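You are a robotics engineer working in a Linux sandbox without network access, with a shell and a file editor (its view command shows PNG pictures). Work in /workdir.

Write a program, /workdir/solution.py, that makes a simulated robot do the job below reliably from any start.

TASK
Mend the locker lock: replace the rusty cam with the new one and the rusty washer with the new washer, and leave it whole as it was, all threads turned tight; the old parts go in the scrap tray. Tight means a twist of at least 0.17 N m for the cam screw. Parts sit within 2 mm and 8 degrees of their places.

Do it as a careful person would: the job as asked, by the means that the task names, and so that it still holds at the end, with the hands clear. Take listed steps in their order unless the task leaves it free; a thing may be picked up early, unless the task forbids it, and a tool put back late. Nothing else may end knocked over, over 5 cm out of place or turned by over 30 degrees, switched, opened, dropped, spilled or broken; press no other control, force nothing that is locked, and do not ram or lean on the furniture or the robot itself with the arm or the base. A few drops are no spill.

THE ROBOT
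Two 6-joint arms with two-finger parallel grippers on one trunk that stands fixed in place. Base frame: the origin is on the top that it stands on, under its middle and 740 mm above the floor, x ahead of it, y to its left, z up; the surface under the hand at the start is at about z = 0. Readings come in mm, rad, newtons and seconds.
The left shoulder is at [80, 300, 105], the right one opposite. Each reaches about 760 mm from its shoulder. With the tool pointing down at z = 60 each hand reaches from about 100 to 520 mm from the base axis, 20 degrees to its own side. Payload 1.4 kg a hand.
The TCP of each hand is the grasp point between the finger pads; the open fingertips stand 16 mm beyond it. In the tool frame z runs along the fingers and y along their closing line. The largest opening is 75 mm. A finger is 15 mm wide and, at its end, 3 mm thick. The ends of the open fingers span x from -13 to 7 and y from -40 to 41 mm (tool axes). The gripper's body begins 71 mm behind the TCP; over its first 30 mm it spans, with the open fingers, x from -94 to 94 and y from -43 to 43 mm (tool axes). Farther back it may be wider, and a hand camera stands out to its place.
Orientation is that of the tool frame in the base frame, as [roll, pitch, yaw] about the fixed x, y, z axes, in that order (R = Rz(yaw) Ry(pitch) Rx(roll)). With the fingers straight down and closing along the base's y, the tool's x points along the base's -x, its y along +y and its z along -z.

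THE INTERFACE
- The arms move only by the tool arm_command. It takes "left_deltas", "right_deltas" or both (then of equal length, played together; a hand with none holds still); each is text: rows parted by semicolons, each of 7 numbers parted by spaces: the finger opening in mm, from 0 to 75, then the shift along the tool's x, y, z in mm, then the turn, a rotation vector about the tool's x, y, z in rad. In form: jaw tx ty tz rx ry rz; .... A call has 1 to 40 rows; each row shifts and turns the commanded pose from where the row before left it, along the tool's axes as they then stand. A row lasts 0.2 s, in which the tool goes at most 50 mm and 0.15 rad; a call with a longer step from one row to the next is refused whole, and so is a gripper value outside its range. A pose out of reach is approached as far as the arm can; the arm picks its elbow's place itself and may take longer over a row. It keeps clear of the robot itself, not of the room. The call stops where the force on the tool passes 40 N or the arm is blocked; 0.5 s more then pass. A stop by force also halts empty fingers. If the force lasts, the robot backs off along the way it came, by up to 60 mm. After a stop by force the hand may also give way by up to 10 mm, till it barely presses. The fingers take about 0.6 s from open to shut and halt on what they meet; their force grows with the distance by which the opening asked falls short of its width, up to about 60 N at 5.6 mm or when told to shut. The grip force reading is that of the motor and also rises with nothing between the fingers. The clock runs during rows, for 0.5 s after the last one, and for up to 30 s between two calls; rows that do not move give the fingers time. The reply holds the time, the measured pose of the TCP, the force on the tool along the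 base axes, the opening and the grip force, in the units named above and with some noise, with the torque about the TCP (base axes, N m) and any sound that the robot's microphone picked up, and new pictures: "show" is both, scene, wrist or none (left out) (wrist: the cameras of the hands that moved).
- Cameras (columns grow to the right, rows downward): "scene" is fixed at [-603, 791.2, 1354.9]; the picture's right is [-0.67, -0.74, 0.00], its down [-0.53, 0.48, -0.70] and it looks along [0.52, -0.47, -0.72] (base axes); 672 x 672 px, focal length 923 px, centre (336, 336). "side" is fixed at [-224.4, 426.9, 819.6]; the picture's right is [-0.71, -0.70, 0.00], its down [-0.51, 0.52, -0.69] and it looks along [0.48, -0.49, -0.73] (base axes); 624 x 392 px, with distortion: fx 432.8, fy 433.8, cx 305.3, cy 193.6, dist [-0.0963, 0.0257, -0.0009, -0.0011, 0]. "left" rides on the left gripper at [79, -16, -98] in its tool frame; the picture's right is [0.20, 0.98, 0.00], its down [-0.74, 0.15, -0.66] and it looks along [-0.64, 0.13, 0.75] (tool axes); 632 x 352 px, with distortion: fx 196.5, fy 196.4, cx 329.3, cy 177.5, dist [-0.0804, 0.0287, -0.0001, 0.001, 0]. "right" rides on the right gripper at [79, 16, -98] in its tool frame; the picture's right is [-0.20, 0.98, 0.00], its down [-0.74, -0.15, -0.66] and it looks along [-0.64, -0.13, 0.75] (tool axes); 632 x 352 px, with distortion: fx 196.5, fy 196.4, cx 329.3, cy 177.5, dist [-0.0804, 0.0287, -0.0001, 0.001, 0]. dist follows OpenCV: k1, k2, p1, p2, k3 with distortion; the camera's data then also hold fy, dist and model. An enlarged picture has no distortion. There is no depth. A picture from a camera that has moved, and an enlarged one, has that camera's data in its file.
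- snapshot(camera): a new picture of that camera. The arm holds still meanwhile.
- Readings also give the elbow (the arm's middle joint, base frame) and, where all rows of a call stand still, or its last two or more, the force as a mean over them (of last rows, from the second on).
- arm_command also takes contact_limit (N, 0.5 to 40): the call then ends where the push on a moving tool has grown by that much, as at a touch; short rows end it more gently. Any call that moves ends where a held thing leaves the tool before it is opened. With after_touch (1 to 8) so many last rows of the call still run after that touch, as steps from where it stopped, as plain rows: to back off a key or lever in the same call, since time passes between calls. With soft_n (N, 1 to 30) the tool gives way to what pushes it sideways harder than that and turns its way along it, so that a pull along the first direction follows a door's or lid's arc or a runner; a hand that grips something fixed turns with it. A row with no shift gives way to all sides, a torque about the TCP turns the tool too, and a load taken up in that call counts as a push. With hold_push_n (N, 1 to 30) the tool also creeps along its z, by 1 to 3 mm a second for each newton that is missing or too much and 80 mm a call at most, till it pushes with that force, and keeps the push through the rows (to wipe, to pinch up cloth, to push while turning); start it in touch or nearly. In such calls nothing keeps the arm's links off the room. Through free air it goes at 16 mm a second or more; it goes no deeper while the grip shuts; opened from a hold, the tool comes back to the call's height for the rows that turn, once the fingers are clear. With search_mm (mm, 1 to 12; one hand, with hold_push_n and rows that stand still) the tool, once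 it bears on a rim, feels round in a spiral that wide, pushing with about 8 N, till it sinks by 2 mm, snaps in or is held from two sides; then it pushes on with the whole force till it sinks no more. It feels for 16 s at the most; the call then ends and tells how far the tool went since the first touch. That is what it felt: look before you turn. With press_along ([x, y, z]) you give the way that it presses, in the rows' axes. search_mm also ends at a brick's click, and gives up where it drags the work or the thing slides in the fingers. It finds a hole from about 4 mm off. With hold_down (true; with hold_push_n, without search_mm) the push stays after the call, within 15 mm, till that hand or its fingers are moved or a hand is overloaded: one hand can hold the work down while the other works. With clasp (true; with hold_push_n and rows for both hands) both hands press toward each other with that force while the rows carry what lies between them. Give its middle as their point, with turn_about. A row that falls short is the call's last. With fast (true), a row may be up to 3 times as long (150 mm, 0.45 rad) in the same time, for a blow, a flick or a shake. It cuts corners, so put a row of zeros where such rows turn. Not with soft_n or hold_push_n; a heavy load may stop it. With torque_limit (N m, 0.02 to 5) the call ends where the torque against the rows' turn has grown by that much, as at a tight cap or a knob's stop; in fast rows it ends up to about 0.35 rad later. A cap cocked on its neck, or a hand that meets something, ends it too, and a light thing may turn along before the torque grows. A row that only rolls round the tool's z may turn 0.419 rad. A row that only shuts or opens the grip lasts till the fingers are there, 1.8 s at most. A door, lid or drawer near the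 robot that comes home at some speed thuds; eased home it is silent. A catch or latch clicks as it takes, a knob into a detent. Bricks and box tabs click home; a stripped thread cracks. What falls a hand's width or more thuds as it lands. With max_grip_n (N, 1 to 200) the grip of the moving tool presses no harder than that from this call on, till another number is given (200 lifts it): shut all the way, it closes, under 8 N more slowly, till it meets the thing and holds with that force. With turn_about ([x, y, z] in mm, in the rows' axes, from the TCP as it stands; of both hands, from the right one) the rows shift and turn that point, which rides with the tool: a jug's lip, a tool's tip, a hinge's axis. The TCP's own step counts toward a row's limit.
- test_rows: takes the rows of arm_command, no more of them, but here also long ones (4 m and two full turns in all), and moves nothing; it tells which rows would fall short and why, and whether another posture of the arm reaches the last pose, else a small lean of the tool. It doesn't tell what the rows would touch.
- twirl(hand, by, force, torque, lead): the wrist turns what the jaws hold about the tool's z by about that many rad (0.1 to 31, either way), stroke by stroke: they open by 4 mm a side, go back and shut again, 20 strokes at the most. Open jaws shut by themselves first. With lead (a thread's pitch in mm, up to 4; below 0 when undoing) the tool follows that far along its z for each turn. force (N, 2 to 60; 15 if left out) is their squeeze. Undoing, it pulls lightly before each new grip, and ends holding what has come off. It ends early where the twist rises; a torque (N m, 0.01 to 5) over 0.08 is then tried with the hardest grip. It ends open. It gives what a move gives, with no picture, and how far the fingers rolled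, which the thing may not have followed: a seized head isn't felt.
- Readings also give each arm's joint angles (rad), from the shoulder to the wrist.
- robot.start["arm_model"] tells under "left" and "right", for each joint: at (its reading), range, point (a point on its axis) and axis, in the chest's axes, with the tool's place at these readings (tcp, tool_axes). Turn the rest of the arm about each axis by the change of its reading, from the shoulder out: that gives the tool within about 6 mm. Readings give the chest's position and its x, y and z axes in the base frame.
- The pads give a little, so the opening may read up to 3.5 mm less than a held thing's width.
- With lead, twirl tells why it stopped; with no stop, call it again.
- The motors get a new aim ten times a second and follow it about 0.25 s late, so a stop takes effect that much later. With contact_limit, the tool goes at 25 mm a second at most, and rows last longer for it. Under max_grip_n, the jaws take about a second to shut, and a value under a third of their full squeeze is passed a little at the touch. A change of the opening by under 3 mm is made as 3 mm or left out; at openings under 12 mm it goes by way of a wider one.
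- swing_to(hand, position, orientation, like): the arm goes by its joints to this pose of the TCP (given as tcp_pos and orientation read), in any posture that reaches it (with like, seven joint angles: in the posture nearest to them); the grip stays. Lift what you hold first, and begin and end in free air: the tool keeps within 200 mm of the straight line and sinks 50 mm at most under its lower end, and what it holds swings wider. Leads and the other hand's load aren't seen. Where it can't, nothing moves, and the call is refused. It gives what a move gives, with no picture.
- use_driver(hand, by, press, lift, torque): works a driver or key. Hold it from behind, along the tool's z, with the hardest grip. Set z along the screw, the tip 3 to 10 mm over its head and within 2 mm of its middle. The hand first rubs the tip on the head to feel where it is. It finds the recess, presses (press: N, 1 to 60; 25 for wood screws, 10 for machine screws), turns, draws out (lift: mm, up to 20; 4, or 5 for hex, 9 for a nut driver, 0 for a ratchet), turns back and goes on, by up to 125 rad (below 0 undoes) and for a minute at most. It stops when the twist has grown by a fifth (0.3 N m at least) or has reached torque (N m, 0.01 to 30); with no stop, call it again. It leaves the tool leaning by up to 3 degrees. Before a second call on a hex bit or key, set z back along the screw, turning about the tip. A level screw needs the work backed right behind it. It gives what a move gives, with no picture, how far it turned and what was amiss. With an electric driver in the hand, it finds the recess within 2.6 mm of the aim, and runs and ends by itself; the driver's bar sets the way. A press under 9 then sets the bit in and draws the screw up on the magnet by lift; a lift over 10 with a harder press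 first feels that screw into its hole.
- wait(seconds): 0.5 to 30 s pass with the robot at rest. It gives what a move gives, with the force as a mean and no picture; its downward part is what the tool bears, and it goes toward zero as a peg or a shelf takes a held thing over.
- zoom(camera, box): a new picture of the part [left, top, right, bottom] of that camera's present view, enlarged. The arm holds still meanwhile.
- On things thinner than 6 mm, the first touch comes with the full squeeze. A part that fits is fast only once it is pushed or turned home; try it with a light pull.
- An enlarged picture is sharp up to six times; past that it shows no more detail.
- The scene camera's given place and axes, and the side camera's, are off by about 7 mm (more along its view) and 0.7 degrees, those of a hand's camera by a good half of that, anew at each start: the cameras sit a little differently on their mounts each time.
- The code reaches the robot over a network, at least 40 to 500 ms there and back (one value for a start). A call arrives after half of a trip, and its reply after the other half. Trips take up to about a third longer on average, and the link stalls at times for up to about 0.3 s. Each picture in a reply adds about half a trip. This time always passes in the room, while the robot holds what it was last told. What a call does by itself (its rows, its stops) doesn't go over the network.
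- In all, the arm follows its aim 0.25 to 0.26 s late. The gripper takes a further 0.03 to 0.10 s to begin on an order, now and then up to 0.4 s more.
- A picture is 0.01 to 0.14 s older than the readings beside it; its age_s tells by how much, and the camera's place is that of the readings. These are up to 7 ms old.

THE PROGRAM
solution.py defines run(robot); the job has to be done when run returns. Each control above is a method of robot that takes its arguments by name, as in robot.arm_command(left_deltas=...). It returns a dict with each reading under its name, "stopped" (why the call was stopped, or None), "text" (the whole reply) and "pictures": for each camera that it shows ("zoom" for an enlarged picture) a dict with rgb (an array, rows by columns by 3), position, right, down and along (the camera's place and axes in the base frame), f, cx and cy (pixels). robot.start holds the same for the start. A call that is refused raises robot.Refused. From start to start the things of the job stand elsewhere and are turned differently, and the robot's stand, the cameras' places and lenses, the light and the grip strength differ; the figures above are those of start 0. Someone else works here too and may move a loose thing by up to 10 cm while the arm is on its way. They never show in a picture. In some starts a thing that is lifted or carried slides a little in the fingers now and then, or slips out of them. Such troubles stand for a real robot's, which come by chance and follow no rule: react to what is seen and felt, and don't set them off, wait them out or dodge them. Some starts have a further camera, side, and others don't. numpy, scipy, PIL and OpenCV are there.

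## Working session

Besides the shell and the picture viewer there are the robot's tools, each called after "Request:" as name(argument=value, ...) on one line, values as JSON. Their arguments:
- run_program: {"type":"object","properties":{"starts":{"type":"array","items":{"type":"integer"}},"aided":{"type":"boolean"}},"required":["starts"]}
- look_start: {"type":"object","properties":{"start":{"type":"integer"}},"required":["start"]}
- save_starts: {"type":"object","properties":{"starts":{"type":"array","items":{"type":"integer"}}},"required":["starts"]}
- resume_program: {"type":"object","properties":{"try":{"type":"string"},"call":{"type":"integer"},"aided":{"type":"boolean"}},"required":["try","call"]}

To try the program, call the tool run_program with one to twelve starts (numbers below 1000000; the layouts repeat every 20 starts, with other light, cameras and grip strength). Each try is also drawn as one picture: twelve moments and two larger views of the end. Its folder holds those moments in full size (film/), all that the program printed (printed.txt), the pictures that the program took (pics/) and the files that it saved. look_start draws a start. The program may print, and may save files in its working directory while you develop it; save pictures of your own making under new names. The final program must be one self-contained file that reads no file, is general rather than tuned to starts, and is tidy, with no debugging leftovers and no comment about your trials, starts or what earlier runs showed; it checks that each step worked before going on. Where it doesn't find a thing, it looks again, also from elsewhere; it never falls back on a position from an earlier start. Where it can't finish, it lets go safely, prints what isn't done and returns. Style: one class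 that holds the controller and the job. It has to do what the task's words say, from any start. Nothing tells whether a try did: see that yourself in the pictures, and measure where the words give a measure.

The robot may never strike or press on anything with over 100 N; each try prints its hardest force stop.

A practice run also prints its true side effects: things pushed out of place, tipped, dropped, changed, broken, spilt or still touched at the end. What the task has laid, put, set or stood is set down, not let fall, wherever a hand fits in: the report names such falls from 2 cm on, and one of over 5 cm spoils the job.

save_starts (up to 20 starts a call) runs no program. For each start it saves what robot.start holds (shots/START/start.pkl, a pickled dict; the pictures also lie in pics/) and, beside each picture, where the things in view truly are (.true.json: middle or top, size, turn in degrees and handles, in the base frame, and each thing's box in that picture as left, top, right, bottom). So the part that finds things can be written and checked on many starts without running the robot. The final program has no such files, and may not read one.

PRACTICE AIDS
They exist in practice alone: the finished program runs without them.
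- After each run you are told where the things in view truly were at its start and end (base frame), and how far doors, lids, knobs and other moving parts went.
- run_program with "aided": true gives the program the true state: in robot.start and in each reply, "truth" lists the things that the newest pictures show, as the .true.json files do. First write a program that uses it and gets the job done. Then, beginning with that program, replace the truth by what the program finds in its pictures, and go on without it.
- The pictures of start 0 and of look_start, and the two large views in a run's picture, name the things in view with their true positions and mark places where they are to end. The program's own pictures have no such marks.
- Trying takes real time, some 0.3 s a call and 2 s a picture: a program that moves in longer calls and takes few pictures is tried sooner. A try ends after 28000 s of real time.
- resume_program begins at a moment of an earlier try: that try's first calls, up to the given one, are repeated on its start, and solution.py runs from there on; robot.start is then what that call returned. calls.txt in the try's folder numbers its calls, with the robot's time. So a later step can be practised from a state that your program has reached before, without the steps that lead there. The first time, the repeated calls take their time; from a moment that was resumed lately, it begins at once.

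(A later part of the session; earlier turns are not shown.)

```bash
cd /workdir && ls && ls src tools runs | head -100 && cat build.sh && wc -l src/*
```

```text
__pycache__
build.sh
core.py
pics
runs
shots
solution.py
src
start0
tools
runs:
002_start0
003_start0
004_start0
005_start5
006_start5
007_start5
008_start1
008_start2
008_start3
009_start1
010_start5
011_start5
012_start5
013_start5
014_start5
015_start5
016_start5
017_start5
018_start7
019_start0
019_start1
019_start2
019_start3
019_start4
019_start5
019_start6
019_start7
019_start8
019_start9
020_start3
020_start5

src:
10_geometry.py
20_shapes.py
30_vision.py
50_controller.py
60_sight.py
70_screw.py
90_job.py

tools:
__pycache__
arm.py
arm2.py
data.py
dev.py
kin.py
mont.py
plot.py
util.py
vis.py
#!/bin/sh
cd /workdir && cat src/*.py > core.py && python3 -c "import core"
   79 src/10_geometry.py
   99 src/20_shapes.py
  185 src/30_vision.py
  204 src/50_controller.py
   84 src/60_sight.py
   98 src/70_screw.py
   15 src/90_job.py
  764 total
```

```bash
cd /workdir && cat src/0*.py src/10_geometry.py src/20_shapes.py src/30_vision.py 2>/dev/null
```

```text
"""Mend the locker lock: swap its cam and washer for new ones and tighten the screw again.

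Lengths are in mm, poses are 4 x 4 matrices in the base frame. A part's own frame lies in the middle
of its hole on the top face, with z up and x along the cam's tongue. The arms' readings are only
locally true, so each thing is measured with the camera of the hand that is about to touch it.
"""
from itertools import product
from types import SimpleNamespace as Record

import cv2
import numpy as np
from scipy.spatial.transform import Rotation

# ------------------------------------------------------------------------------------- geometry


def rotation(vector):
    return cv2.Rodrigues(np.asarray(vector, float).reshape(3, 1))[0]


def rotvec(matrix):
    return Rotation.from_matrix(matrix[:3, :3]).as_rotvec()


def frame(turn=np.eye(3), place=(0, 0, 0)):
    pose = np.eye(4)
    pose[:3, :3], pose[:3, 3] = turn, place
    return pose


def inverse(pose):
    return frame(pose[:3, :3].T, -pose[:3, :3].T @ pose[:3, 3])


def shift(x=0, y=0, z=0):
    return frame(place=(x, y, z))


def spin(x=0, y=0, z=0):
    """A turn by a rotation vector in degrees."""
    return frame(rotation(np.radians([x, y, z])))


def apply(pose, points):
    return np.asarray(points, float) @ pose[:3, :3].T + pose[:3, 3]


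def blend(start, end, share):
    step = inverse(start) @ end
    return start @ frame(rotation(rotvec(step) * share), step[:3, 3] * share)


def yaw_of(pose):
    return np.degrees(np.arctan2(pose[1, 0], pose[0, 0]))


def tilt_of(pose):
    return np.degrees(np.arccos(min(1, abs(pose[2, 2]))))


def level(pose):
    return shift(*pose[:3, 3]) @ spin(z=yaw_of(pose))


def wrap(degrees, period=360):
    return (degrees + period / 2) % period - period / 2


def reaching(heading, lean=0):
    """The tool pose that has the fingertips' lowest edge at the origin.

    The hand faces along the heading, with its camera behind it, and points that way by the lean.
    """
    contact = 1.4 + np.clip(lean / 6, -4, 4)
    corner = 7 if lean > 0 else -4.2
    rise = (corner - contact) * np.sin(np.radians(lean))
    return shift(z=rise) @ spin(z=heading) @ spin(y=180 - lean) @ shift(-contact, 0, -16)


# --------------------------------------------------------------------------------------- shapes


def arc(radius, first=0, last=360, centre=(0, 0)):
    angles = np.radians(np.linspace(first, last, max(4, int(abs(last - first) / 7.5)) + 1))
    return np.c_[np.cos(angles), np.sin(angles)] * radius + centre


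def rectangle(length, width, centre=(0, 0)):
    return np.array([[-1, -1], [1, -1], [1, 1], [-1, 1], [-1, -1]]) * (length / 2, width / 2) + centre


def prism(outline, *heights):
    return np.vstack([np.c_[outline, np.full(len(outline), z)] for z in heights])


def edges(corners, step=.8, underside=False):
    """Samples along a line of points: place, direction, and whether only a facing wall shows it."""
    rows, corners = [], np.asarray(corners, float)
    for a, b in zip(corners[:-1], corners[1:]):
        length = np.linalg.norm(b - a)
        count = max(1, round(length / step))
        if length > 1e-6:
            rows += [[*(a + (b - a) * (k + .5) / count), *(b - a) / length, underside]
                     for k in range(count)]
    return np.array(rows)


def plate(outlines, top, bottom, step=.8):
    return np.vstack([edges(prism(outline, z), step, z == bottom)
                      for z in (top, bottom) for outline in outlines])


def washer_outline():
    quarter = np.vstack([[[14.5, -1.5], [14.5, 1.5]], arc(15.96, 5.4, 84.6)])
    return np.vstack([quarter @ spin(z=90 * k)[:2, :2].T for k in range(4)] + [quarter[:1]])


def cam_outline():
    return np.vstack([arc(12, 80, 280), arc(3, -80, 0, (30, -4)), arc(3, 0, 80, (30, 4)),
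                      arc(12, 80, 280)[:1]])


def fingertips(opening):
    """The fingers' edges that a hand's camera sees, in the tool's axes, from the fingers' end."""
    rows = []
    for side in (1, -1):
        inner = opening / 2 + .1
        for a, b, step in (((4.5, 0, 16), (-3, 0, 16), .7), ((-5.6, 0, 14.5), (-18.5, 0, 0), 1.5),
                           ((6.7, 1.2, 15.3), (6.7, 2.1, 15.3), .15), ((7, 3.18, 13), (7.1, 5.73, -2), 1)):
            rows.append(edges((np.array([a, b]) + (0, inner, -16)) * (1, side, 1), step))
    return Record(edges=np.vstack(rows), size=35)


def finger_solids(opening):
    """Convex pieces of the two fingers, in the tool frame."""
    sections = [(16, -4.5, 3), (-10, -28, 7.5), (-58, -70, 28)]
    return [np.array([(x, side * (opening / 2 + y), z) for z, front, thick in pair
                      for x in (front, 7.2) for y in (0, thick)])
            for side in (1, -1) for pair in (sections[:2], sections[1:])]


HOLE = rectangle(9.6, 9.6)[::-1]
WASHER_OUTLINE, CAM_OUTLINE = washer_outline(), cam_outline()
PITCH = 1.
BLOCK_AT, RAILS_AT = (0, -33), [(x, 25.5) for x in (-51.5, -29.5, 15.5, 49)]

# A shape has edges, points on its face that show its colour, a size and a period of symmetry.
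WASHER = Record(edges=plate([WASHER_OUTLINE, HOLE], 0, -3), outline=WASHER_OUTLINE, size=32,
                period=90, face=arc(10)[::4])
CAM = Record(edges=plate([CAM_OUTLINE, HOLE], 0, -3), outline=CAM_OUTLINE, size=40, period=360,
             face=np.vstack([arc(9.5)[::6], rectangle(12, 7, (21, 0))]))
STACK = Record(edges=np.vstack([plate([CAM_OUTLINE], 0, -3), plate([WASHER_OUTLINE], -3, -6)]),
               solids=[prism(CAM_OUTLINE, 0, -3)], size=42, period=360,
               face=np.vstack([arc(11)[::6], rectangle(12, 7, (21, 0))]))
SCREW = Record(edges=np.vstack([plate([arc(7.5)], 1, 0), edges(prism(arc(4.5), 5)),
                                *[edges(prism(arc(5.5), z), underside=True) for z in (1, 3.8)]]),
               solids=[prism(arc(5.5), 1, 4.4)], size=20, period=360,
               hull=np.vstack([prism(arc(7.5), 0, 1), prism(arc(5.2), 5), prism(arc(3), -10)]))
TRAY = Record(edges=edges(prism(rectangle(130, 110), 0), 4), size=150, period=180,
              face=np.vstack([rectangle(100, 80), rectangle(50, 40)]))
BOARD = Record(edges=np.vstack([plate([rectangle(140, 100)], 0, -8, 4),
                                edges(prism(rectangle(28, 22, BLOCK_AT), 12), 3),
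                                edges(prism(arc(3.5, centre=BLOCK_AT)[::3], 12), 2),
                                *[edges(prism(rectangle(5, 26, at), 8), 4) for at in RAILS_AT[:2]]]),
               size=100, period=360, face=np.vstack([rectangle(120, 80), rectangle(60, 30)]))

# A colour is a tint and its spread.
BRASS, STEEL, RUST = (.24, .88, .14, .3), (.01, .07, .12, .17), (.45, .33, .14, .18)
WOOD, RED = (.19, .36, .14, .18), (1, .1, .35, .25)

# The things to be found: shape, colour, and the heights at which the top face may lie.
THINGS = {
    "lock": (STACK, RUST, (60,)), "tray": (TRAY, RED, (30,)), "board": (BOARD, WOOD, (8,)),
    "new washer": (WASHER, BRASS, (6, 40)), "new cam": (CAM, STEEL, (4, 19, 40)),
    "rusty washer": (WASHER, RUST, (6, 40)), "rusty cam": (CAM, RUST, (6, 40)),
}


# --------------------------------------------------------------------------------------- vision


def camera_pose(picture):
    axes = np.c_[picture["right"], picture["down"], picture["along"]]
    return frame(Rotation.from_matrix(axes).as_matrix(), picture["position"])


def make_view(picture, pose):
    """A picture with its camera. Its screens are pixel tests for what stands in front."""
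    image = cv2.GaussianBlur(picture["rgb"].astype(np.float32), (0, 0), .8)
    return Record(image=image, pose=pose, focal=picture["f"], screens=[],
                  centre=np.array([picture["cx"], picture["cy"]]))


def project(view, points):
    local = apply(inverse(view.pose), points)
    return view.centre + view.focal * local[..., :2] / np.maximum(local[..., 2:], 1)


def in_picture(view, pixels, border=3):
    return ((pixels > border) & (pixels < np.array(view.image.shape[1::-1]) - border)).all(-1)


def sample(image, pixels):
    grid = np.clip(pixels - .5, -9, 9999).astype(np.float32).reshape(len(pixels), -1, 2)
    values = cv2.remap(image, grid, None, cv2.INTER_LINEAR, borderMode=cv2.BORDER_REPLICATE)
    return values.reshape(pixels.shape[:-1] + image.shape[2:])


def silhouette(view, points, grow=2.5):
    """A test for whether pixels lie within the convex outline of these points."""
    hull = cv2.convexHull(project(view, points).astype(np.float32))[:, 0]
    sides = np.roll(hull, -1, 0) - hull
    normals = sides[:, ::-1] * (1, -1) / (np.linalg.norm(sides, axis=1)[:, None] + 1e-9)
    return lambda pixels: (pixels @ normals.T - (hull * normals).sum(1) < grow).all(-1)


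def plate_screen(view, pose, outline):
    """A test for whether pixels are covered by a plate with a square hole."""
    body = silhouette(view, apply(pose, prism(outline, 0, -3)))
    top, bottom = (silhouette(view, apply(pose, prism(HOLE, z)), -2.5) for z in (0, -3))
    return lambda pixels: body(pixels) & ~(top(pixels) & bottom(pixels))


def shown_edges(view, shape, pose):
    """The edges of a shape that the camera can see."""
    rows = shape.edges
    sight = apply(inverse(pose), view.pose[:3, 3]) - rows[:, :3]
    sight /= np.linalg.norm(sight, axis=1)[:, None]
    shown = (rows[:, 6] == 0) | (rows[:, 4] * sight[:, 0] - rows[:, 3] * sight[:, 1] > .12)
    pixels = project(view, apply(pose, rows[:, :3]))
    for solid in getattr(shape, "solids", ()):
        below = rows[:, 2] < solid[:, 2].min() + .01
        shown &= ~(below & silhouette(view, apply(pose, solid), -.5)(pixels))
    return rows[shown & unscreened(view, pixels)]


def find_edges(view, points, directions, reach):
    """For each edge point: its normal in the picture, the way to the picture's edge, and a weight."""
    pixels = project(view, points)
    along = project(view, points + directions * .1) - pixels
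    along /= np.linalg.norm(along, axis=1)[:, None] + 1e-9
    normals = along[:, ::-1] * (1, -1)
    steps = np.arange(-int(2 * reach) - 4, int(2 * reach) + 5) / 2
    grid = (pixels[:, None, None] + steps[:, None, None] * normals[:, None, None]
            + np.array([-1.5, 0, 1.5])[:, None] * along[:, None, None])
    profile = sample(view.image, grid).mean(2)
    slope = np.linalg.norm(profile[:, 4:] - profile[:, :-4], axis=2)
    slope *= 5 / np.sqrt(profile.mean((1, 2)) + 10)[:, None]
    steps, middle = steps[3:-3], slope[:, 1:-1]
    peaks = (middle >= slope[:, :-2]) & (middle >= slope[:, 2:])
    best = (peaks * middle / (middle + 6) * np.exp(-(steps / reach) ** 2)).argmax(1)
    each = np.arange(len(best))
    a, b, c = (slope[each, best + k] for k in range(3))
    offsets = steps[best] + np.clip((a - c) / np.minimum(a - 2 * b + c, -1e-6), -2, 2) / 4
    return normals, offsets, peaks[each, best] * b ** 2 / (b ** 2 + 9)


def fit(view, shape, pose, slack=(8, 8, 8, 6, 6, 8), reach=1.8):
    """Pull a shape's edges onto the picture's. The slack (mm, degrees) ties it to the first pose."""
    prior, stiffness = pose, np.diag(1 / np.r_[slack[:3], np.radians(slack[3:])] ** 2)
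    scale = view.focal / np.linalg.norm(pose[:3, 3] - view.pose[:3, 3])
    for span in np.geomspace(max(3, reach * scale), 2.5, 9):
        rows = shown_edges(view, shape, pose)
        if len(rows) < 8:
            return Record(pose=pose, score=0., share=0.)
        points = apply(pose, rows[:, :3])
        normals, offsets, weights = find_edges(view, points, rows[:, 3:6] @ pose[:3, :3].T, span)
        local = apply(inverse(view.pose), points)
        pull = np.c_[normals, -(normals * local[:, :2]).sum(1) / local[:, 2]] * view.focal / local[:, 2:]
        pull = pull @ view.pose[:3, :3].T @ pose[:3, :3]
        jacobian = np.c_[pull, np.cross(rows[:, :3], pull)]
        back, step = inverse(pose) @ prior, np.zeros(6)
        for width in np.array([.6, .4, .3, .25]) * span:
            trust = weights / (1 + ((offsets - jacobian @ step) / width) ** 2) ** 2 / max(1, span / 3) ** 2
            step = np.linalg.solve(jacobian.T @ (jacobian * trust[:, None]) + stiffness,
                                   jacobian.T @ (trust * offsets)
                                   + stiffness @ np.r_[back[:3, 3], rotvec(back)])
        pose = pose @ frame(rotation(step[3:]), step[:3])
    agreement = weights * np.exp(-.5 * (offsets - jacobian @ step) ** 2)
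    return Record(pose=pose, score=agreement.mean(), share=len(rows) / len(shape.edges))


def tint(rgb):
    """How much redder than green and how much greener than blue, whatever the brightness."""
    logs = np.log(rgb + 12)
    return logs[..., :2] - logs[..., 1:]


def likeness(rgb, colour):
    """From 0 to 1, how well pixels agree with a colour: its tint and the spread of that."""
    return np.exp(-.5 * (((tint(rgb) - colour[:2]) / colour[2:]) ** 2).sum(-1) ** 2).astype(np.float32)


def unscreened(view, pixels):
    seen = in_picture(view, pixels)
    for screen in view.screens:
        seen &= ~screen(pixels)
    return seen


def edge_maps(view, plane, scale, cells, colour):
    """The picture laid onto a plane: how strong its edges are in eight directions, then its colour."""
    native = view.focal / np.linalg.norm(plane[:3, 3] - view.pose[:3, 3])
    image = cv2.GaussianBlur(view.image, (0, 0), max(.3, .5 * native / scale))
    axis = np.arange(-cells, cells + 1) / scale
    pixels = project(view, apply(plane, np.dstack([*np.meshgrid(axis, axis), np.zeros((len(axis),) * 2)])))
    seen, top = unscreened(view, pixels), cv2.GaussianBlur(sample(image, pixels), (0, 0), .8)
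    dx, dy = (cv2.Sobel(np.log(top + 12), cv2.CV_32F, k, 1 - k) / 8 for k in (1, 0))
    slopes = [np.linalg.norm(dx * float(np.cos(a)) + dy * float(np.sin(a)), axis=2)
              for a in np.arange(8) * np.pi / 8]
    slopes = [np.maximum(slopes[k] - .7 * slopes[k - 4], 0) for k in range(8)]
    maps = [np.where(seen, slope / (slope + .05), np.float32(.2)) for slope in slopes]
    return maps + [np.where(seen, likeness(top, colour), np.float32(.4))] if colour else maps


def candidates(view, shape, colour, around, radius, yaws=(0,), heights=(0,)):
    """Scores and poses, best first, where a shape shows in planes parallel to that of a given pose."""
    scale = min(44 / shape.size, 1.2 * view.focal / np.linalg.norm(around[:3, 3] - view.pose[:3, 3]))
    rows = shape.edges[shape.edges[:, 6] == 0]
    rows = rows[::max(1, len(rows) // 70)]
    pad = int((np.linalg.norm(rows[:, :2], axis=1) + 2 * np.abs(rows[:, 2])).max() * scale) + 2
    free, found = int(radius * scale), []

    def gather(maps, points, layers):
        cells = np.clip(np.round(points * scale), -pad, pad).astype(int) + pad
        return sum(maps[k][y:y + 2 * free + 1, x:x + 2 * free + 1]
                   for (x, y), k in zip(cells, layers)) / len(cells)

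    for height in heights:
        plane = around @ shift(z=height)
        maps = edge_maps(view, plane, scale, free + pad, colour)
        eye = apply(inverse(plane), view.pose[:3, 3])
        for yaw in yaws:
            ends = apply(spin(z=yaw), [rows[:, :3], rows[:, :3] + rows[:, 3:6]]) - eye
            points, ahead = eye[:2] - ends[..., :2] * eye[2] / ends[..., 2:]
            across = np.arctan2(*(ahead - points).T[::-1]) * 8 / np.pi + 4
            score = gather(maps, points, np.round(across).astype(int) % 8)
            if colour:
                score *= .25 + gather(maps, shape.face @ spin(z=yaw)[:2, :2].T, [8] * len(shape.face))
            y, x = np.unravel_index(score.argmax(), score.shape)
            found.append((score[y, x], plane @ shift((x - free) / scale, (y - free) / scale) @ spin(z=yaw)))
    return sorted(found, key=lambda each: -each[0])


def measure(view, shape, starts, colour=None, least=.55, **options):
    """The best fit of a shape from several first poses, or None if the shape isn't there."""
    best = max((fit(view, shape, pose, **options) for pose in starts), key=lambda each: each.score)
    if best.score < least or best.share < .25:
        return None
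    if colour:
        pixels = project(view, apply(best.pose, prism(shape.face, 0)))
        seen = unscreened(view, pixels)
        if not seen.any() or likeness(sample(view.image, pixels)[seen], colour).mean() < .35:
            return None
    return best.pose


def search(view, shape, guess, radius, colour=None, yaws=(-6, 0, 6), heights=(-5, 0, 5), **options):
    """The pose of a shape within a radius of a guess, or None."""
    starts = [pose for _, pose in candidates(view, shape, colour, guess, radius, yaws, heights)[:4]]
    return measure(view, shape, starts, colour, reach=shape.size / 18, **options)
```

```bash
cd /workdir && cat src/50_controller.py src/60_sight.py
```

```text
# ------------------------------------------------------------------------------------ the robot

JOINTS = [0, 1, 3, 4, 5, 6]
DEAD_BAND = np.array([8, 25, 17, 19, 19, 13]) * 1e-3  # rad that a joint may rest off its command
BREAKAWAY = np.array([[10, 30, 20, 19, 18, 12], [10, 22, 20, 19, 18, 12]]) * 1e-3
JOINT_SETS = np.array(list(product([0, 1], repeat=6))[1:], float)
TRAVEL_HEIGHT = 130
STROKE = 105  # degrees that the hand turns to either side of the arm's direction
VIEWPOINTS = [(200, 190, 10), (300, 200, 0), (240, 110, 60),  # x, y and heading toward the middle
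              (300, 330, -20), (170, 100, 30), (340, 80, 30), (230, 300, 90), (200, 380, -30)]


class Unfinished(Exception):
    """A step that could not be done."""


class LockRepair:
    def __init__(self, robot):
        self.robot = robot
        self.left, self.right = self.hands = [self.make_hand(name) for name in ("left", "right")]
        self.read(robot.start)
        for hand in self.hands:
            self.forget_aim(hand)
            hand.stated_mount = inverse(hand.pose) @ camera_pose(robot.start["pictures"][hand.name])
            hand.mount = hand.stated_mount
        self.places, self.ring = {}, {}

    # -- kinematics

    def make_hand(self, name):
        start = self.robot.start
        model, picture = start["arm_model"][name], start["pictures"][name]
        chest = np.array(start["chest position"])
        axes = np.array(model["axis"])[JOINTS]
        tool = Rotation.from_matrix(np.array(model["tool_axes"]).T).as_matrix()
        return Record(
            name=name, side=1 if name == "left" else -1, jaw=75, held=None,
            rest=np.array(model["at"])[JOINTS], limits=np.array(model["range"])[JOINTS],
            points=np.array(model["point"])[JOINTS] + chest,
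            axes=axes / np.linalg.norm(axes, axis=1)[:, None],
            tool=frame(tool, model["tcp"] + chest), breakaway=BREAKAWAY.copy(),
            focal=picture["f"], centre=np.array([picture["cx"], picture["cy"]]),
            size=np.array(picture["rgb"].shape[1::-1]))

    @staticmethod
    def forward(hand, joints):
        """The tool's pose and Jacobian at these joint angles."""
        pose, axes, points = np.eye(4), [], []
        for axis, point, angle in zip(hand.axes, hand.points, joints - hand.rest):
            axes.append(pose[:3, :3] @ axis)
            points.append(apply(pose, point))
            turn = rotation(axis * angle)
            pose = pose @ frame(turn, point - turn @ point)
        pose = pose @ hand.tool
        return pose, np.vstack([np.cross(axes, pose[:3, 3] - points).T, np.transpose(axes)])

    @staticmethod
    def miss(pose, goal):
        return np.r_[goal[:3, 3] - pose[:3, 3], rotvec(goal @ inverse(pose))]

    def solve(self, hand, goal, seed=None, margin=.04):
        """Joint angles for a pose, or None if it is out of reach."""
        if seed is None:
            bearing = self.bearing(hand, goal[:3, 3])
            seed = np.r_[np.radians(bearing), .4, 1.5, 1.1, np.pi / 2,
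                         np.radians(wrap(bearing - yaw_of(goal) - 180))]
        joints, weight = np.array(seed, float), np.array([1, 1, 1, 200, 200, 200])
        for _ in range(30):
            pose, jacobian = self.forward(hand, joints)
            error, jacobian = self.miss(pose, goal) * weight, jacobian * weight[:, None]
            if np.abs(error).max() < .002:
                room = np.minimum(joints - hand.limits[:, 0], hand.limits[:, 1] - joints)
                return joints if room.min() > margin else None
            damping = np.eye(6) * (1 + np.linalg.norm(error))
            step = np.linalg.solve(jacobian.T @ jacobian + damping, jacobian.T @ error)
            joints += step * min(1, .3 / np.abs(step).max())
        return None

    @staticmethod
    def bearing(hand, point):
        x, y = point[:2] - hand.points[0, :2]
        return np.degrees(np.arctan2(y, x))

    # -- motion

    def read(self, reply):
        for hand in self.hands:
            turn = Rotation.from_euler("xyz", reply[hand.name + "_orientation"]).as_matrix()
            hand.pose = frame(turn, reply[hand.name + "_tcp_pos"])
            coarse = np.array(reply[hand.name + "_joint angles"])[JOINTS]
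            exact = self.solve(hand, hand.pose, coarse, margin=-1)
            hand.joints = coarse if exact is None else exact
            hand.width = reply[hand.name + "_gripper_width"]
        return reply

    def forget_aim(self, hand):
        hand.aim = hand.joints.copy()

    def aimed(self, hand):
        return self.forward(hand, hand.aim)[0]

    def play(self, hand, path, jaw=None, **limits):
        """Run through joint angles, a row for each. Tells why it was stopped, if it was."""
        if jaw is not None:
            hand.jaw = jaw
        rows, joints, pose = [], hand.aim, self.aimed(hand)
        for goal in path:
            goal = np.clip(goal, hand.limits[:, 0] + .002, hand.limits[:, 1] - .002)
            whole = self.miss(pose, self.forward(hand, goal)[0])
            count = int(max(np.linalg.norm(whole[:3]) / 30, np.linalg.norm(whole[3:]) / .135,
                            np.abs(goal - joints).max() / .16)) + 1
            for between in np.linspace(joints, goal, count + 1)[1:]:
                after = self.forward(hand, between)[0]
                step, pose = inverse(pose) @ after, after
                rows.append(" ".join(f"{x:.6f}" for x in (hand.jaw, *step[:3, 3], *rotvec(step))))
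            joints = goal
        for first in range(0, len(rows), 40):
            limits[hand.name + "_deltas"] = ";".join(rows[first:first + 40])
            stopped = self.read(self.robot.arm_command(**limits))["stopped"]
            if stopped:
                self.forget_aim(hand)
                return stopped
        hand.aim = joints
        return None

    def line(self, hand, goal, step=20, start=None):
        """Joint angles along the straight way to a pose."""
        joints = hand.aim if start is None else start
        pose, path = self.forward(hand, joints)[0], []
        whole = self.miss(pose, goal)
        count = int(max(np.linalg.norm(whole[:3]) / step, np.linalg.norm(whole[3:]) / .12)) + 1
        for k in range(1, count + 1):
            joints = self.solve(hand, blend(pose, goal, k / count), joints, margin=-.03)
            if joints is None:
                raise Unfinished(f"a place is out of the {hand.name} arm's reach")
            path.append(joints)
        return path

    @staticmethod
    def shake(joints):
        """A dying shake about these joint angles, which leaves friction nothing to hold."""
        swing = DEAD_BAND * [1, 1, -1, 1, 1, 1]
        sizes = np.linspace(1.5, .9, 8) * np.resize([1, -1], 8)
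        return [joints + swing * size for size in np.repeat(sizes, 2)] + [joints]

    def glide(self, hand, goal, **options):
        path = self.line(hand, goal)
        return self.play(hand, path + self.shake(path[-1]), **options)

    def overhead(self, hand, pose, margin=.04):
        """Joint angles at travel height over a pose, drawn in as far as the reach demands."""
        inward = spin(z=self.bearing(hand, pose[:3, 3]))[:3, 0] * -1
        for back in range(0, 70, 10):
            lifted = shift(*inward * back) @ shift(z=max(0, TRAVEL_HEIGHT - pose[2, 3])) @ pose
            joints = self.solve(hand, lifted, margin=margin)
            if joints is not None:
                return joints
        return None

    def travel(self, hand, goal, settle=True, **options):
        """Go up, across and down to a pose."""
        up, across = self.overhead(hand, self.aimed(hand), -.03), self.overhead(hand, goal)
        if up is None or across is None:
            raise Unfinished(f"the {hand.name} arm finds no way to a place")
        path = self.line(hand, self.forward(hand, up)[0]) + [across]
        path += self.line(hand, goal, start=across)
        return self.play(hand, path + (self.shake(path[-1]) if settle else []), **options)

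    def trim(self, hand, goal, tolerance=(.4, .4, .4, 1), tries=12, learn=True):
        """Nudge single joints past their friction until the tool is within mm and degrees."""
        weight = 1 / np.r_[tolerance[:3], np.radians([tolerance[3]] * 3)]
        for _ in range(tries):
            error = self.miss(hand.pose, goal) * weight
            if np.abs(error).max() < 1:
                return True
            self.nudge(hand, self.best_nudge(hand, error, weight), learn)
        return np.abs(self.miss(hand.pose, goal) * weight).max() < 1

    def best_nudge(self, hand, error, weight):
        """The joint steps that promise the least error, given that each step scatters."""
        jacobian = self.forward(hand, hand.joints)[1] * weight[:, None]
        effect = (jacobian ** 2).sum(0)
        choices = []
        for used in JOINT_SETS:
            part = jacobian * used
            step = np.linalg.solve(part.T @ part + np.diag(effect * .04), part.T @ error)
            scatter = effect @ (used * .0005 ** 2 + .04 * step ** 2)
            choices.append((((error - part @ step) ** 2).sum() + scatter, step))
        step = min(choices, key=lambda choice: choice[0])[1]
        return step * min(1, .03 / np.abs(step).max())

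    def nudge(self, hand, step, learn=True):
        before, entry = hand.joints, ((step > 0).astype(int), np.arange(6))
        size = np.abs(step)
        kick = np.sign(step) * (hand.breakaway[entry] + np.minimum(size / .7, size + .003))
        self.play(hand, [before + kick, before + kick, before + step])
        if learn:
            short = (size - (hand.joints - before) * np.sign(step)) * (size > 0) * (size < .008)
            hand.breakaway[entry] += np.clip(.5 * short, -.003, .002)
            hand.breakaway = np.clip(hand.breakaway, .4 * BREAKAWAY, 1.6 * BREAKAWAY)

    def set_jaw(self, hand, opening, **options):
        self.play(hand, [hand.aim], jaw=opening, **options)

    def park(self, hand):
        self.travel(hand, shift(360, 400 * hand.side, 115) @ reaching(15 * hand.side), settle=False)

    # -- sight

    def look(self, hand, point=None, span=56):
        """A picture from a hand's camera: all of its view, or so many mm around a point."""
        half, middle = hand.size / 2, hand.size / 2
        if point is not None:
            local = apply(inverse(hand.pose @ hand.mount), point)
            depth = max(local[2], 30)
            half = half * np.clip(span * hand.focal / depth / hand.size[1], 1 / 6, 1)
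            middle = np.clip(hand.centre + hand.focal * local[:2] / depth, half, hand.size - half)
        box = [int(round(x)) for x in (*(middle - half), *(middle + half))]
        picture = self.robot.zoom(camera=hand.name, box=box)["pictures"]["zoom"]
        hand.pose = camera_pose(picture) @ inverse(hand.stated_mount)
        view = make_view(picture, hand.pose @ hand.mount)
        view.screens = [silhouette(view, apply(hand.pose, solid), 4) for solid in finger_solids(hand.width)]
        return view

    def calibrate(self, hand):
        """Find out where the camera truly sits on the hand, from where it sees the fingertips."""
        for x, y, heading in VIEWPOINTS:
            self.travel(hand, self.viewpoint(hand, x, y, heading), settle=False, jaw=60)
            view = self.look(hand, apply(hand.pose, (3, 0, 8)), 55)
            view.screens, tips = [], hand.pose @ shift(z=16)
            seen = search(view, fingertips(hand.width), tips, 20, yaws=(0,), heights=range(-9, 10, 3),
                          least=.64, slack=(9, 9, 9, .05, .05, .05))
            if seen is not None:
                hand.mount = shift(*-(inverse(tips) @ seen)[:3, 3]) @ hand.mount
                return
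        raise Unfinished(f"the {hand.name} camera doesn't show its fingers")

    @staticmethod
    def viewpoint(hand, x, y, heading):
        return shift(x, y * hand.side, 140) @ reaching(-heading * hand.side)

    def spot(self, hand, names):
        """Search a hand's whole view for things and note where they are. Returns those not found."""
        wide, missing = self.look(hand), []
        ground = shift(*apply(hand.pose, (-20, 0, 0))[:2])
        for name in names:
            shape, colour, heights = THINGS[name]
            ranked, tried = candidates(wide, shape, colour, ground, 230, range(0, shape.period, 12), heights), []
            for score, guess in ranked:
                if score < .38 or len(tried) == 2:
                    break
                if all(np.linalg.norm(guess[:2, 3] - other) > 30 for other in tried):
                    tried.append(guess[:2, 3])
                    if self.locate(hand, name, guess, 20) is not None:
                        break
            if name not in self.places:
                missing.append(name)
        return missing

    def locate(self, hand, name, guess, radius):
        """Measure a thing that lies about level near a guess, and note where it is. None if it doesn't."""
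        shape, colour, _ = THINGS[name]
        view = self.look(hand, guess[:3, 3], 1.3 * shape.size + 1.6 * radius)
        pose = search(view, shape, level(guess), radius, colour, range(0, shape.period, 10), (-12, 0, 12))
        if pose is None or not -25 < pose[2, 3] < 90:
            return None
        self.places[name] = pose
        return pose

    def survey(self, names, hands=None):
        """Look from one place after another until all these things are found."""
        for name in names:
            self.places.pop(name, None)
        for viewpoints in (VIEWPOINTS[:3], VIEWPOINTS[3:]):
            for hand in hands or self.hands:
                self.make_room(hand)
                for viewpoint in viewpoints:
                    self.travel(hand, self.viewpoint(hand, *viewpoint), settle=False)
                    names = self.spot(hand, names)
                    if not names:
                        return
        raise Unfinished("not found: " + ", ".join(names))

    def make_room(self, hand):
        other = self.left if hand is self.right else self.right
        if other.pose[1, 3] * other.side < 280:
            self.park(other)
```

```bash
cd /workdir && cat src/70_screw.py src/90_job.py tools/dev.py solution.py tools/data.py
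```

```text
    # -- the screw

    def see_lock(self, hand, guess, radius=8, screw_height=None):
        """The pose of the cam on its washer, by a close look."""
        for wider in (0, 15, 30):
            view = self.look(hand, apply(guess, (9, 0, 0)), 44 + 1.6 * (radius + wider))
            if screw_height is not None:
                view.screens.append(silhouette(view, apply(guess @ shift(z=screw_height), SCREW.hull[:-49])))
            pose = search(view, STACK, guess, radius + wider)
            if pose is not None:
                return pose, view
        raise Unfinished("the lock isn't to be seen")

    def over_lock(self, lock, heading, height):
        return lock @ shift(z=height) @ reaching(heading - yaw_of(lock))

    def map_lock(self):
        """Measure the lock all along a stroke, as the readings' error changes with the wrist's turn."""
        hand, lock = self.right, level(self.places["lock"])
        headings = self.bearing(hand, lock[:3, 3]) + np.linspace(STROKE, -STROKE, 5)
        self.travel(hand, self.over_lock(lock, headings[0], 50), settle=False, jaw=50)
        lock = self.see_lock(hand, lock, 40)[0]
        for heading in headings:
            self.play(hand, self.orbit(hand, lambda _: lock, heading, 22))
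            lock = self.ring[heading] = self.see_lock(hand, lock, 12)[0]
        self.places["lock"] = self.ring[headings[2]]

    def lock_at(self, heading):
        headings = sorted(self.ring)
        share = np.interp(heading, headings, range(len(headings)))
        index = min(int(share), len(headings) - 2)
        return blend(self.ring[headings[index]], self.ring[headings[index + 1]], share - index)

    def heading(self, hand, pose):
        """Which way a tool pose faces, within half a turn of the arm's own direction."""
        bearing = self.bearing(hand, pose[:3, 3])
        return bearing + wrap(yaw_of(pose) + 180 - bearing)

    def orbit(self, hand, lock_at, heading, height):
        """The way of the open hand round the lock's axis to a heading, at a height over the cam."""
        first = self.heading(hand, self.aimed(hand))
        path = self.line(hand, self.over_lock(lock_at(first), first, height))
        for between in np.linspace(first, heading, int(abs(heading - first) / 7.5) + 2)[1:]:
            path += self.line(hand, self.over_lock(lock_at(between), between, height), start=path[-1])
        return path

    def twist(self, turn, pull=0, step=7.5, **limits):
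        """Turn the gripped screw by so many degrees (undoing if above 0), aiming mm above its thread."""
        hand = self.right
        first = self.heading(hand, hand.pose)
        grip = inverse(self.lock_at(first)) @ hand.pose
        path = [hand.aim]
        for angle in np.linspace(0, turn, int(abs(turn) / step) + 2):
            goal = self.lock_at(first + angle) @ shift(z=PITCH * angle / 360) @ spin(z=angle) @ grip
            path += self.line(hand, shift(z=pull) @ goal, start=path[-1])
        return self.play(hand, path[1:], **limits), goal

    def see_screw(self, heading, height):
        """The screw's pose in the lock and its height over the cam, which is about the one given."""
        hand = self.right
        lock, view = self.see_lock(hand, self.lock_at(heading), 5, height)
        view.screens.pop()
        starts = [lock @ shift(z=max(height + more, 0)) for more in (0, -.8, .8, -1.6, 1.6)]
        screw = measure(view, SCREW, starts, least=.4, slack=(.15, .15, 1, .1, .1, .1), reach=.5)
        if screw is None:
            return None, height
        return screw, (inverse(lock) @ screw)[2, 3]

    def grip_screw(self, heading, height):
        """Take the head of the screw that stands in the lock. Returns the screw's height."""
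        hand = self.right
        for attempt in range(4):
            self.play(hand, self.orbit(hand, self.lock_at, heading, height + 10), jaw=24)
            screw, height = self.see_screw(heading, height)
            if screw is None:
                continue
            goal = self.over_lock(screw, heading, 1.7)
            self.trim(hand, goal, (1.2, 1.2, .55, 2.5))
            self.set_jaw(hand, 0, max_grip_n=200)
            if 7.5 < hand.width < 11:
                return height
            self.set_jaw(hand, 24)
        raise Unfinished("the screw's head can't be gripped")

    def unscrew(self):
        """Undo the screw stroke by stroke under a light pull, until it comes away in the fingers."""
        hand, height = self.right, 0
        for _ in range(30):
            height = self.grip_screw(min(self.ring), height)
            stopped, threaded = self.twist(2 * STROKE, pull=14)
            if stopped is None and (hand.pose - threaded)[2, 3] > 4:
                return
            if stopped is None:
                self.twist(-15, pull=8)
                height += PITCH * (2 * STROKE - 15) / 360
            self.set_jaw(hand, 24)
        raise Unfinished("the screw doesn't come out")

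    # -- the job

    def get_ready(self):
        names = ["tray", "new cam", "new washer", "board", "lock"]
        for hand in self.hands:
            self.make_room(hand)
            self.calibrate(hand)
            names = self.spot(hand, names)
        if names:
            self.survey(names, self.hands[::-1])
        self.make_room(self.right)


def run(robot):
    LockRepair(robot).run()
import sys,pickle,glob,os,traceback; sys.path.insert(0,'/workdir')
import core
from core import *
np.set_printoptions(precision=2,suppress=True,linewidth=200)
LOG=open('log.txt','w')
def log(*a): print(*a,file=LOG,flush=True)
class Counted:
    def __init__(s,robot,n=0): s.r=robot;s.n=n;s.start=robot.start;s.Refused=robot.Refused;s.last=robot.start;s.truth={}
    def __getattr__(s,name):
        f=getattr(s.r,name)
        def call(**kw):
            r=f(**kw);s.n+=1
            if 'time_s' in r: s.last=r
            for t in r.get('truth',[]): s.truth[t['name']]=t
            if r.get('stopped'): log(s.n,'STOP',r['stopped'][:110])
            for l in r.get('text','').split('\n'):
                if 'sound' in l or 'heard' in l: log(s.n,'SOUND',l)
            return r
        return call
NAMES={id(v):k for k,v in vars(core).items() if isinstance(v,Record)}
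FITS=[];CUR=[None]
_measure=core.measure
def measure(view,shape,starts,colour=None,least=.55,**o):
    got=[];_fit=core.fit
    def fit(*a,**k): got.append(_fit(*a,**k));return got[-1]
    core.fit=fit
    try: r=_measure(view,shape,starts,colour,least,**o)
    finally: core.fit=_fit
    b=max(got,key=lambda f:f.score);J=CUR[0];n=NAMES.get(id(shape),'?')
    FITS.append((view.n,n,view.pose,b.pose,apply(b.pose,shown_edges(view,shape,b.pose)[:,:3]),r is not None))
    log(view.n,'  fit',n,'OK' if r is not None else 'NO',f'{b.score:.2f} {b.share:.2f}',b.pose[:3,3],f'yaw {yaw_of(b.pose):.1f}',np.degrees(b.pose[:2,2]).round(1))
    return r
core.measure=measure
class Dev(LockRepair):
    def __init__(s,robot,resume=None):
        CUR[0]=s;s.nudges=[]
        if resume is None: super().__init__(Counted(robot))
        else:
            d=pickle.load(open(resume,'rb'));n=d.pop('n');s.__dict__.update(d);s.robot=Counted(robot,n);s.nudges=[]
    def mark(s,name):
        d={k:v for k,v in s.__dict__.items() if k not in('robot','nudges')};d['n']=s.robot.n
        pickle.dump(d,open(name+'.pkl','wb'));print('mark',name,s.robot.n,s.robot.last['time_s']);log('mark',name,s.robot.n)
    def look(s,*a,**k):
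        v=super().look(*a,**k);v.n=s.robot.n;return v
    def nudge(s,hand,step,learn=True):
        q=hand.joints;b=hand.breakaway.copy();super().nudge(hand,step,learn);s.nudges.append((hand.name,step,hand.joints-q,b,learn))
    def trim(s,hand,goal,*a,**k):
        n=s.robot.n;e0=s.miss(hand.pose,goal);r=super().trim(hand,goal,*a,**k);e=s.miss(hand.pose,goal)
        log(s.robot.n,'  trim',r,s.robot.n-n,e0[:3].round(1),'->',e[:3],np.degrees(e[3:]).round(1));return r
    def say(s,*a):
        log(s.robot.n,*a)
    def true(s,*names):
        return [(n,s.robot.truth[n]['centre'],s.robot.truth[n]['yaw'],s.robot.truth[n]['tilt']) for n in names if n in s.robot.truth]
    def done(s): pickle.dump((FITS,s.nudges),open('fits.pkl','wb'))
def traced(name):
    def f(s,*a,**k):
        r=getattr(LockRepair,name)(s,*a,**k)
        log(s.robot.n,name,[x if isinstance(x,(str,int)) else round(x,2) if isinstance(x,float) else getattr(x,'name','.') for x in a],'->',r if isinstance(r,(str,bool,float,int)) else '','w',s.left.width,s.right.width,'t',s.robot.last['time_s']);return r
    setattr(Dev,name,f)
for n in ('grip_screw','twist','calibrate','map_lock'): traced(n)
def go(robot,body,resume=None):
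    J=Dev(robot,resume)
    try: body(J)
    except Exception: print(traceback.format_exc()[-700:])
    finally: J.done()
import sys; sys.path.insert(0,'/workdir/tools')
from dev import *
def body(J):
    J.get_ready();J.mark('ready');J.map_lock();J.mark('mapped');J.unscrew();J.mark('out')
    h=J.right;J.glide(h,shift(z=12)@h.pose);J.look(h,apply(h.pose,[0,0,20]),30)
def run(robot): go(robot,body)
import sys,json,glob,pickle; sys.path[:0]=['/workdir','/workdir/tools']
import numpy as np,cv2
from util import load,save
import core
from core import *
def shots(run='019',starts=range(10)):
    out=[]
    for s in starts:
        d=f'/workdir/runs/{run}_start{s}'
        L=json.load(open(f'/workdir/shots/{s}/pics/000_scene.true.json'))['things']
        for c in ('side','left','right'): L+=json.load(open(f'/workdir/shots/{s}/pics/000_{c}.true.json'))['things']
        truth={t['name']:t for t in L}
        for f,(tag,h,T,w) in zip(sorted(glob.glob(d+'/pics/*zoom.png')),json.load(open(d+'/tags.json'))):
            out.append(Record(start=s,file=f,tag=tag,hand=h,pose=np.array(T),width=w,truth=truth))
    return out
def vw(f):
    p=load(f);v=make_view(p,camera_pose(p));v.rgb=p['rgb'];return v
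def tile(ims,cols,name='pics/a.png',width=None):
    if width: ims=[cv2.resize(i,(width,i.shape[0]*width//i.shape[1]),interpolation=cv2.INTER_AREA) for i in ims]
    H=max(i.shape[0] for i in ims);W=max(i.shape[1] for i in ims);R=-(-len(ims)//cols)
    o=np.zeros((R*H,cols*W,3),np.uint8)
    for k,i in enumerate(ims): o[k//cols*H:k//cols*H+i.shape[0],k%cols*W:k%cols*W+i.shape[1]]=i
    save(o,'/workdir/'+name)
def overlay(v,items,k=2,crop=None):
    im=cv2.resize(v.rgb,None,fx=k,fy=k,interpolation=cv2.INTER_CUBIC)
    for (sh,T),c in zip(items,[(0,255,0),(255,0,255),(0,255,255),(255,255,0)]):
        for x,y in project(v,apply(T,shown_edges(v,sh,T)[:,:3])): cv2.circle(im,(int(x*k),int(y*k)),1,c,-1)
    if crop is not None:
        x,y=(project(v,crop[0])*k).astype(int);r=int(crop[1]*k*v.focal/np.linalg.norm(crop[0]-v.pose[:3,3]))
        im=cv2.resize(np.pad(im,((r,r),(r,r),(0,0)))[max(y,0):y+2*r,max(x,0):x+2*r],(480,480))
    return im
```

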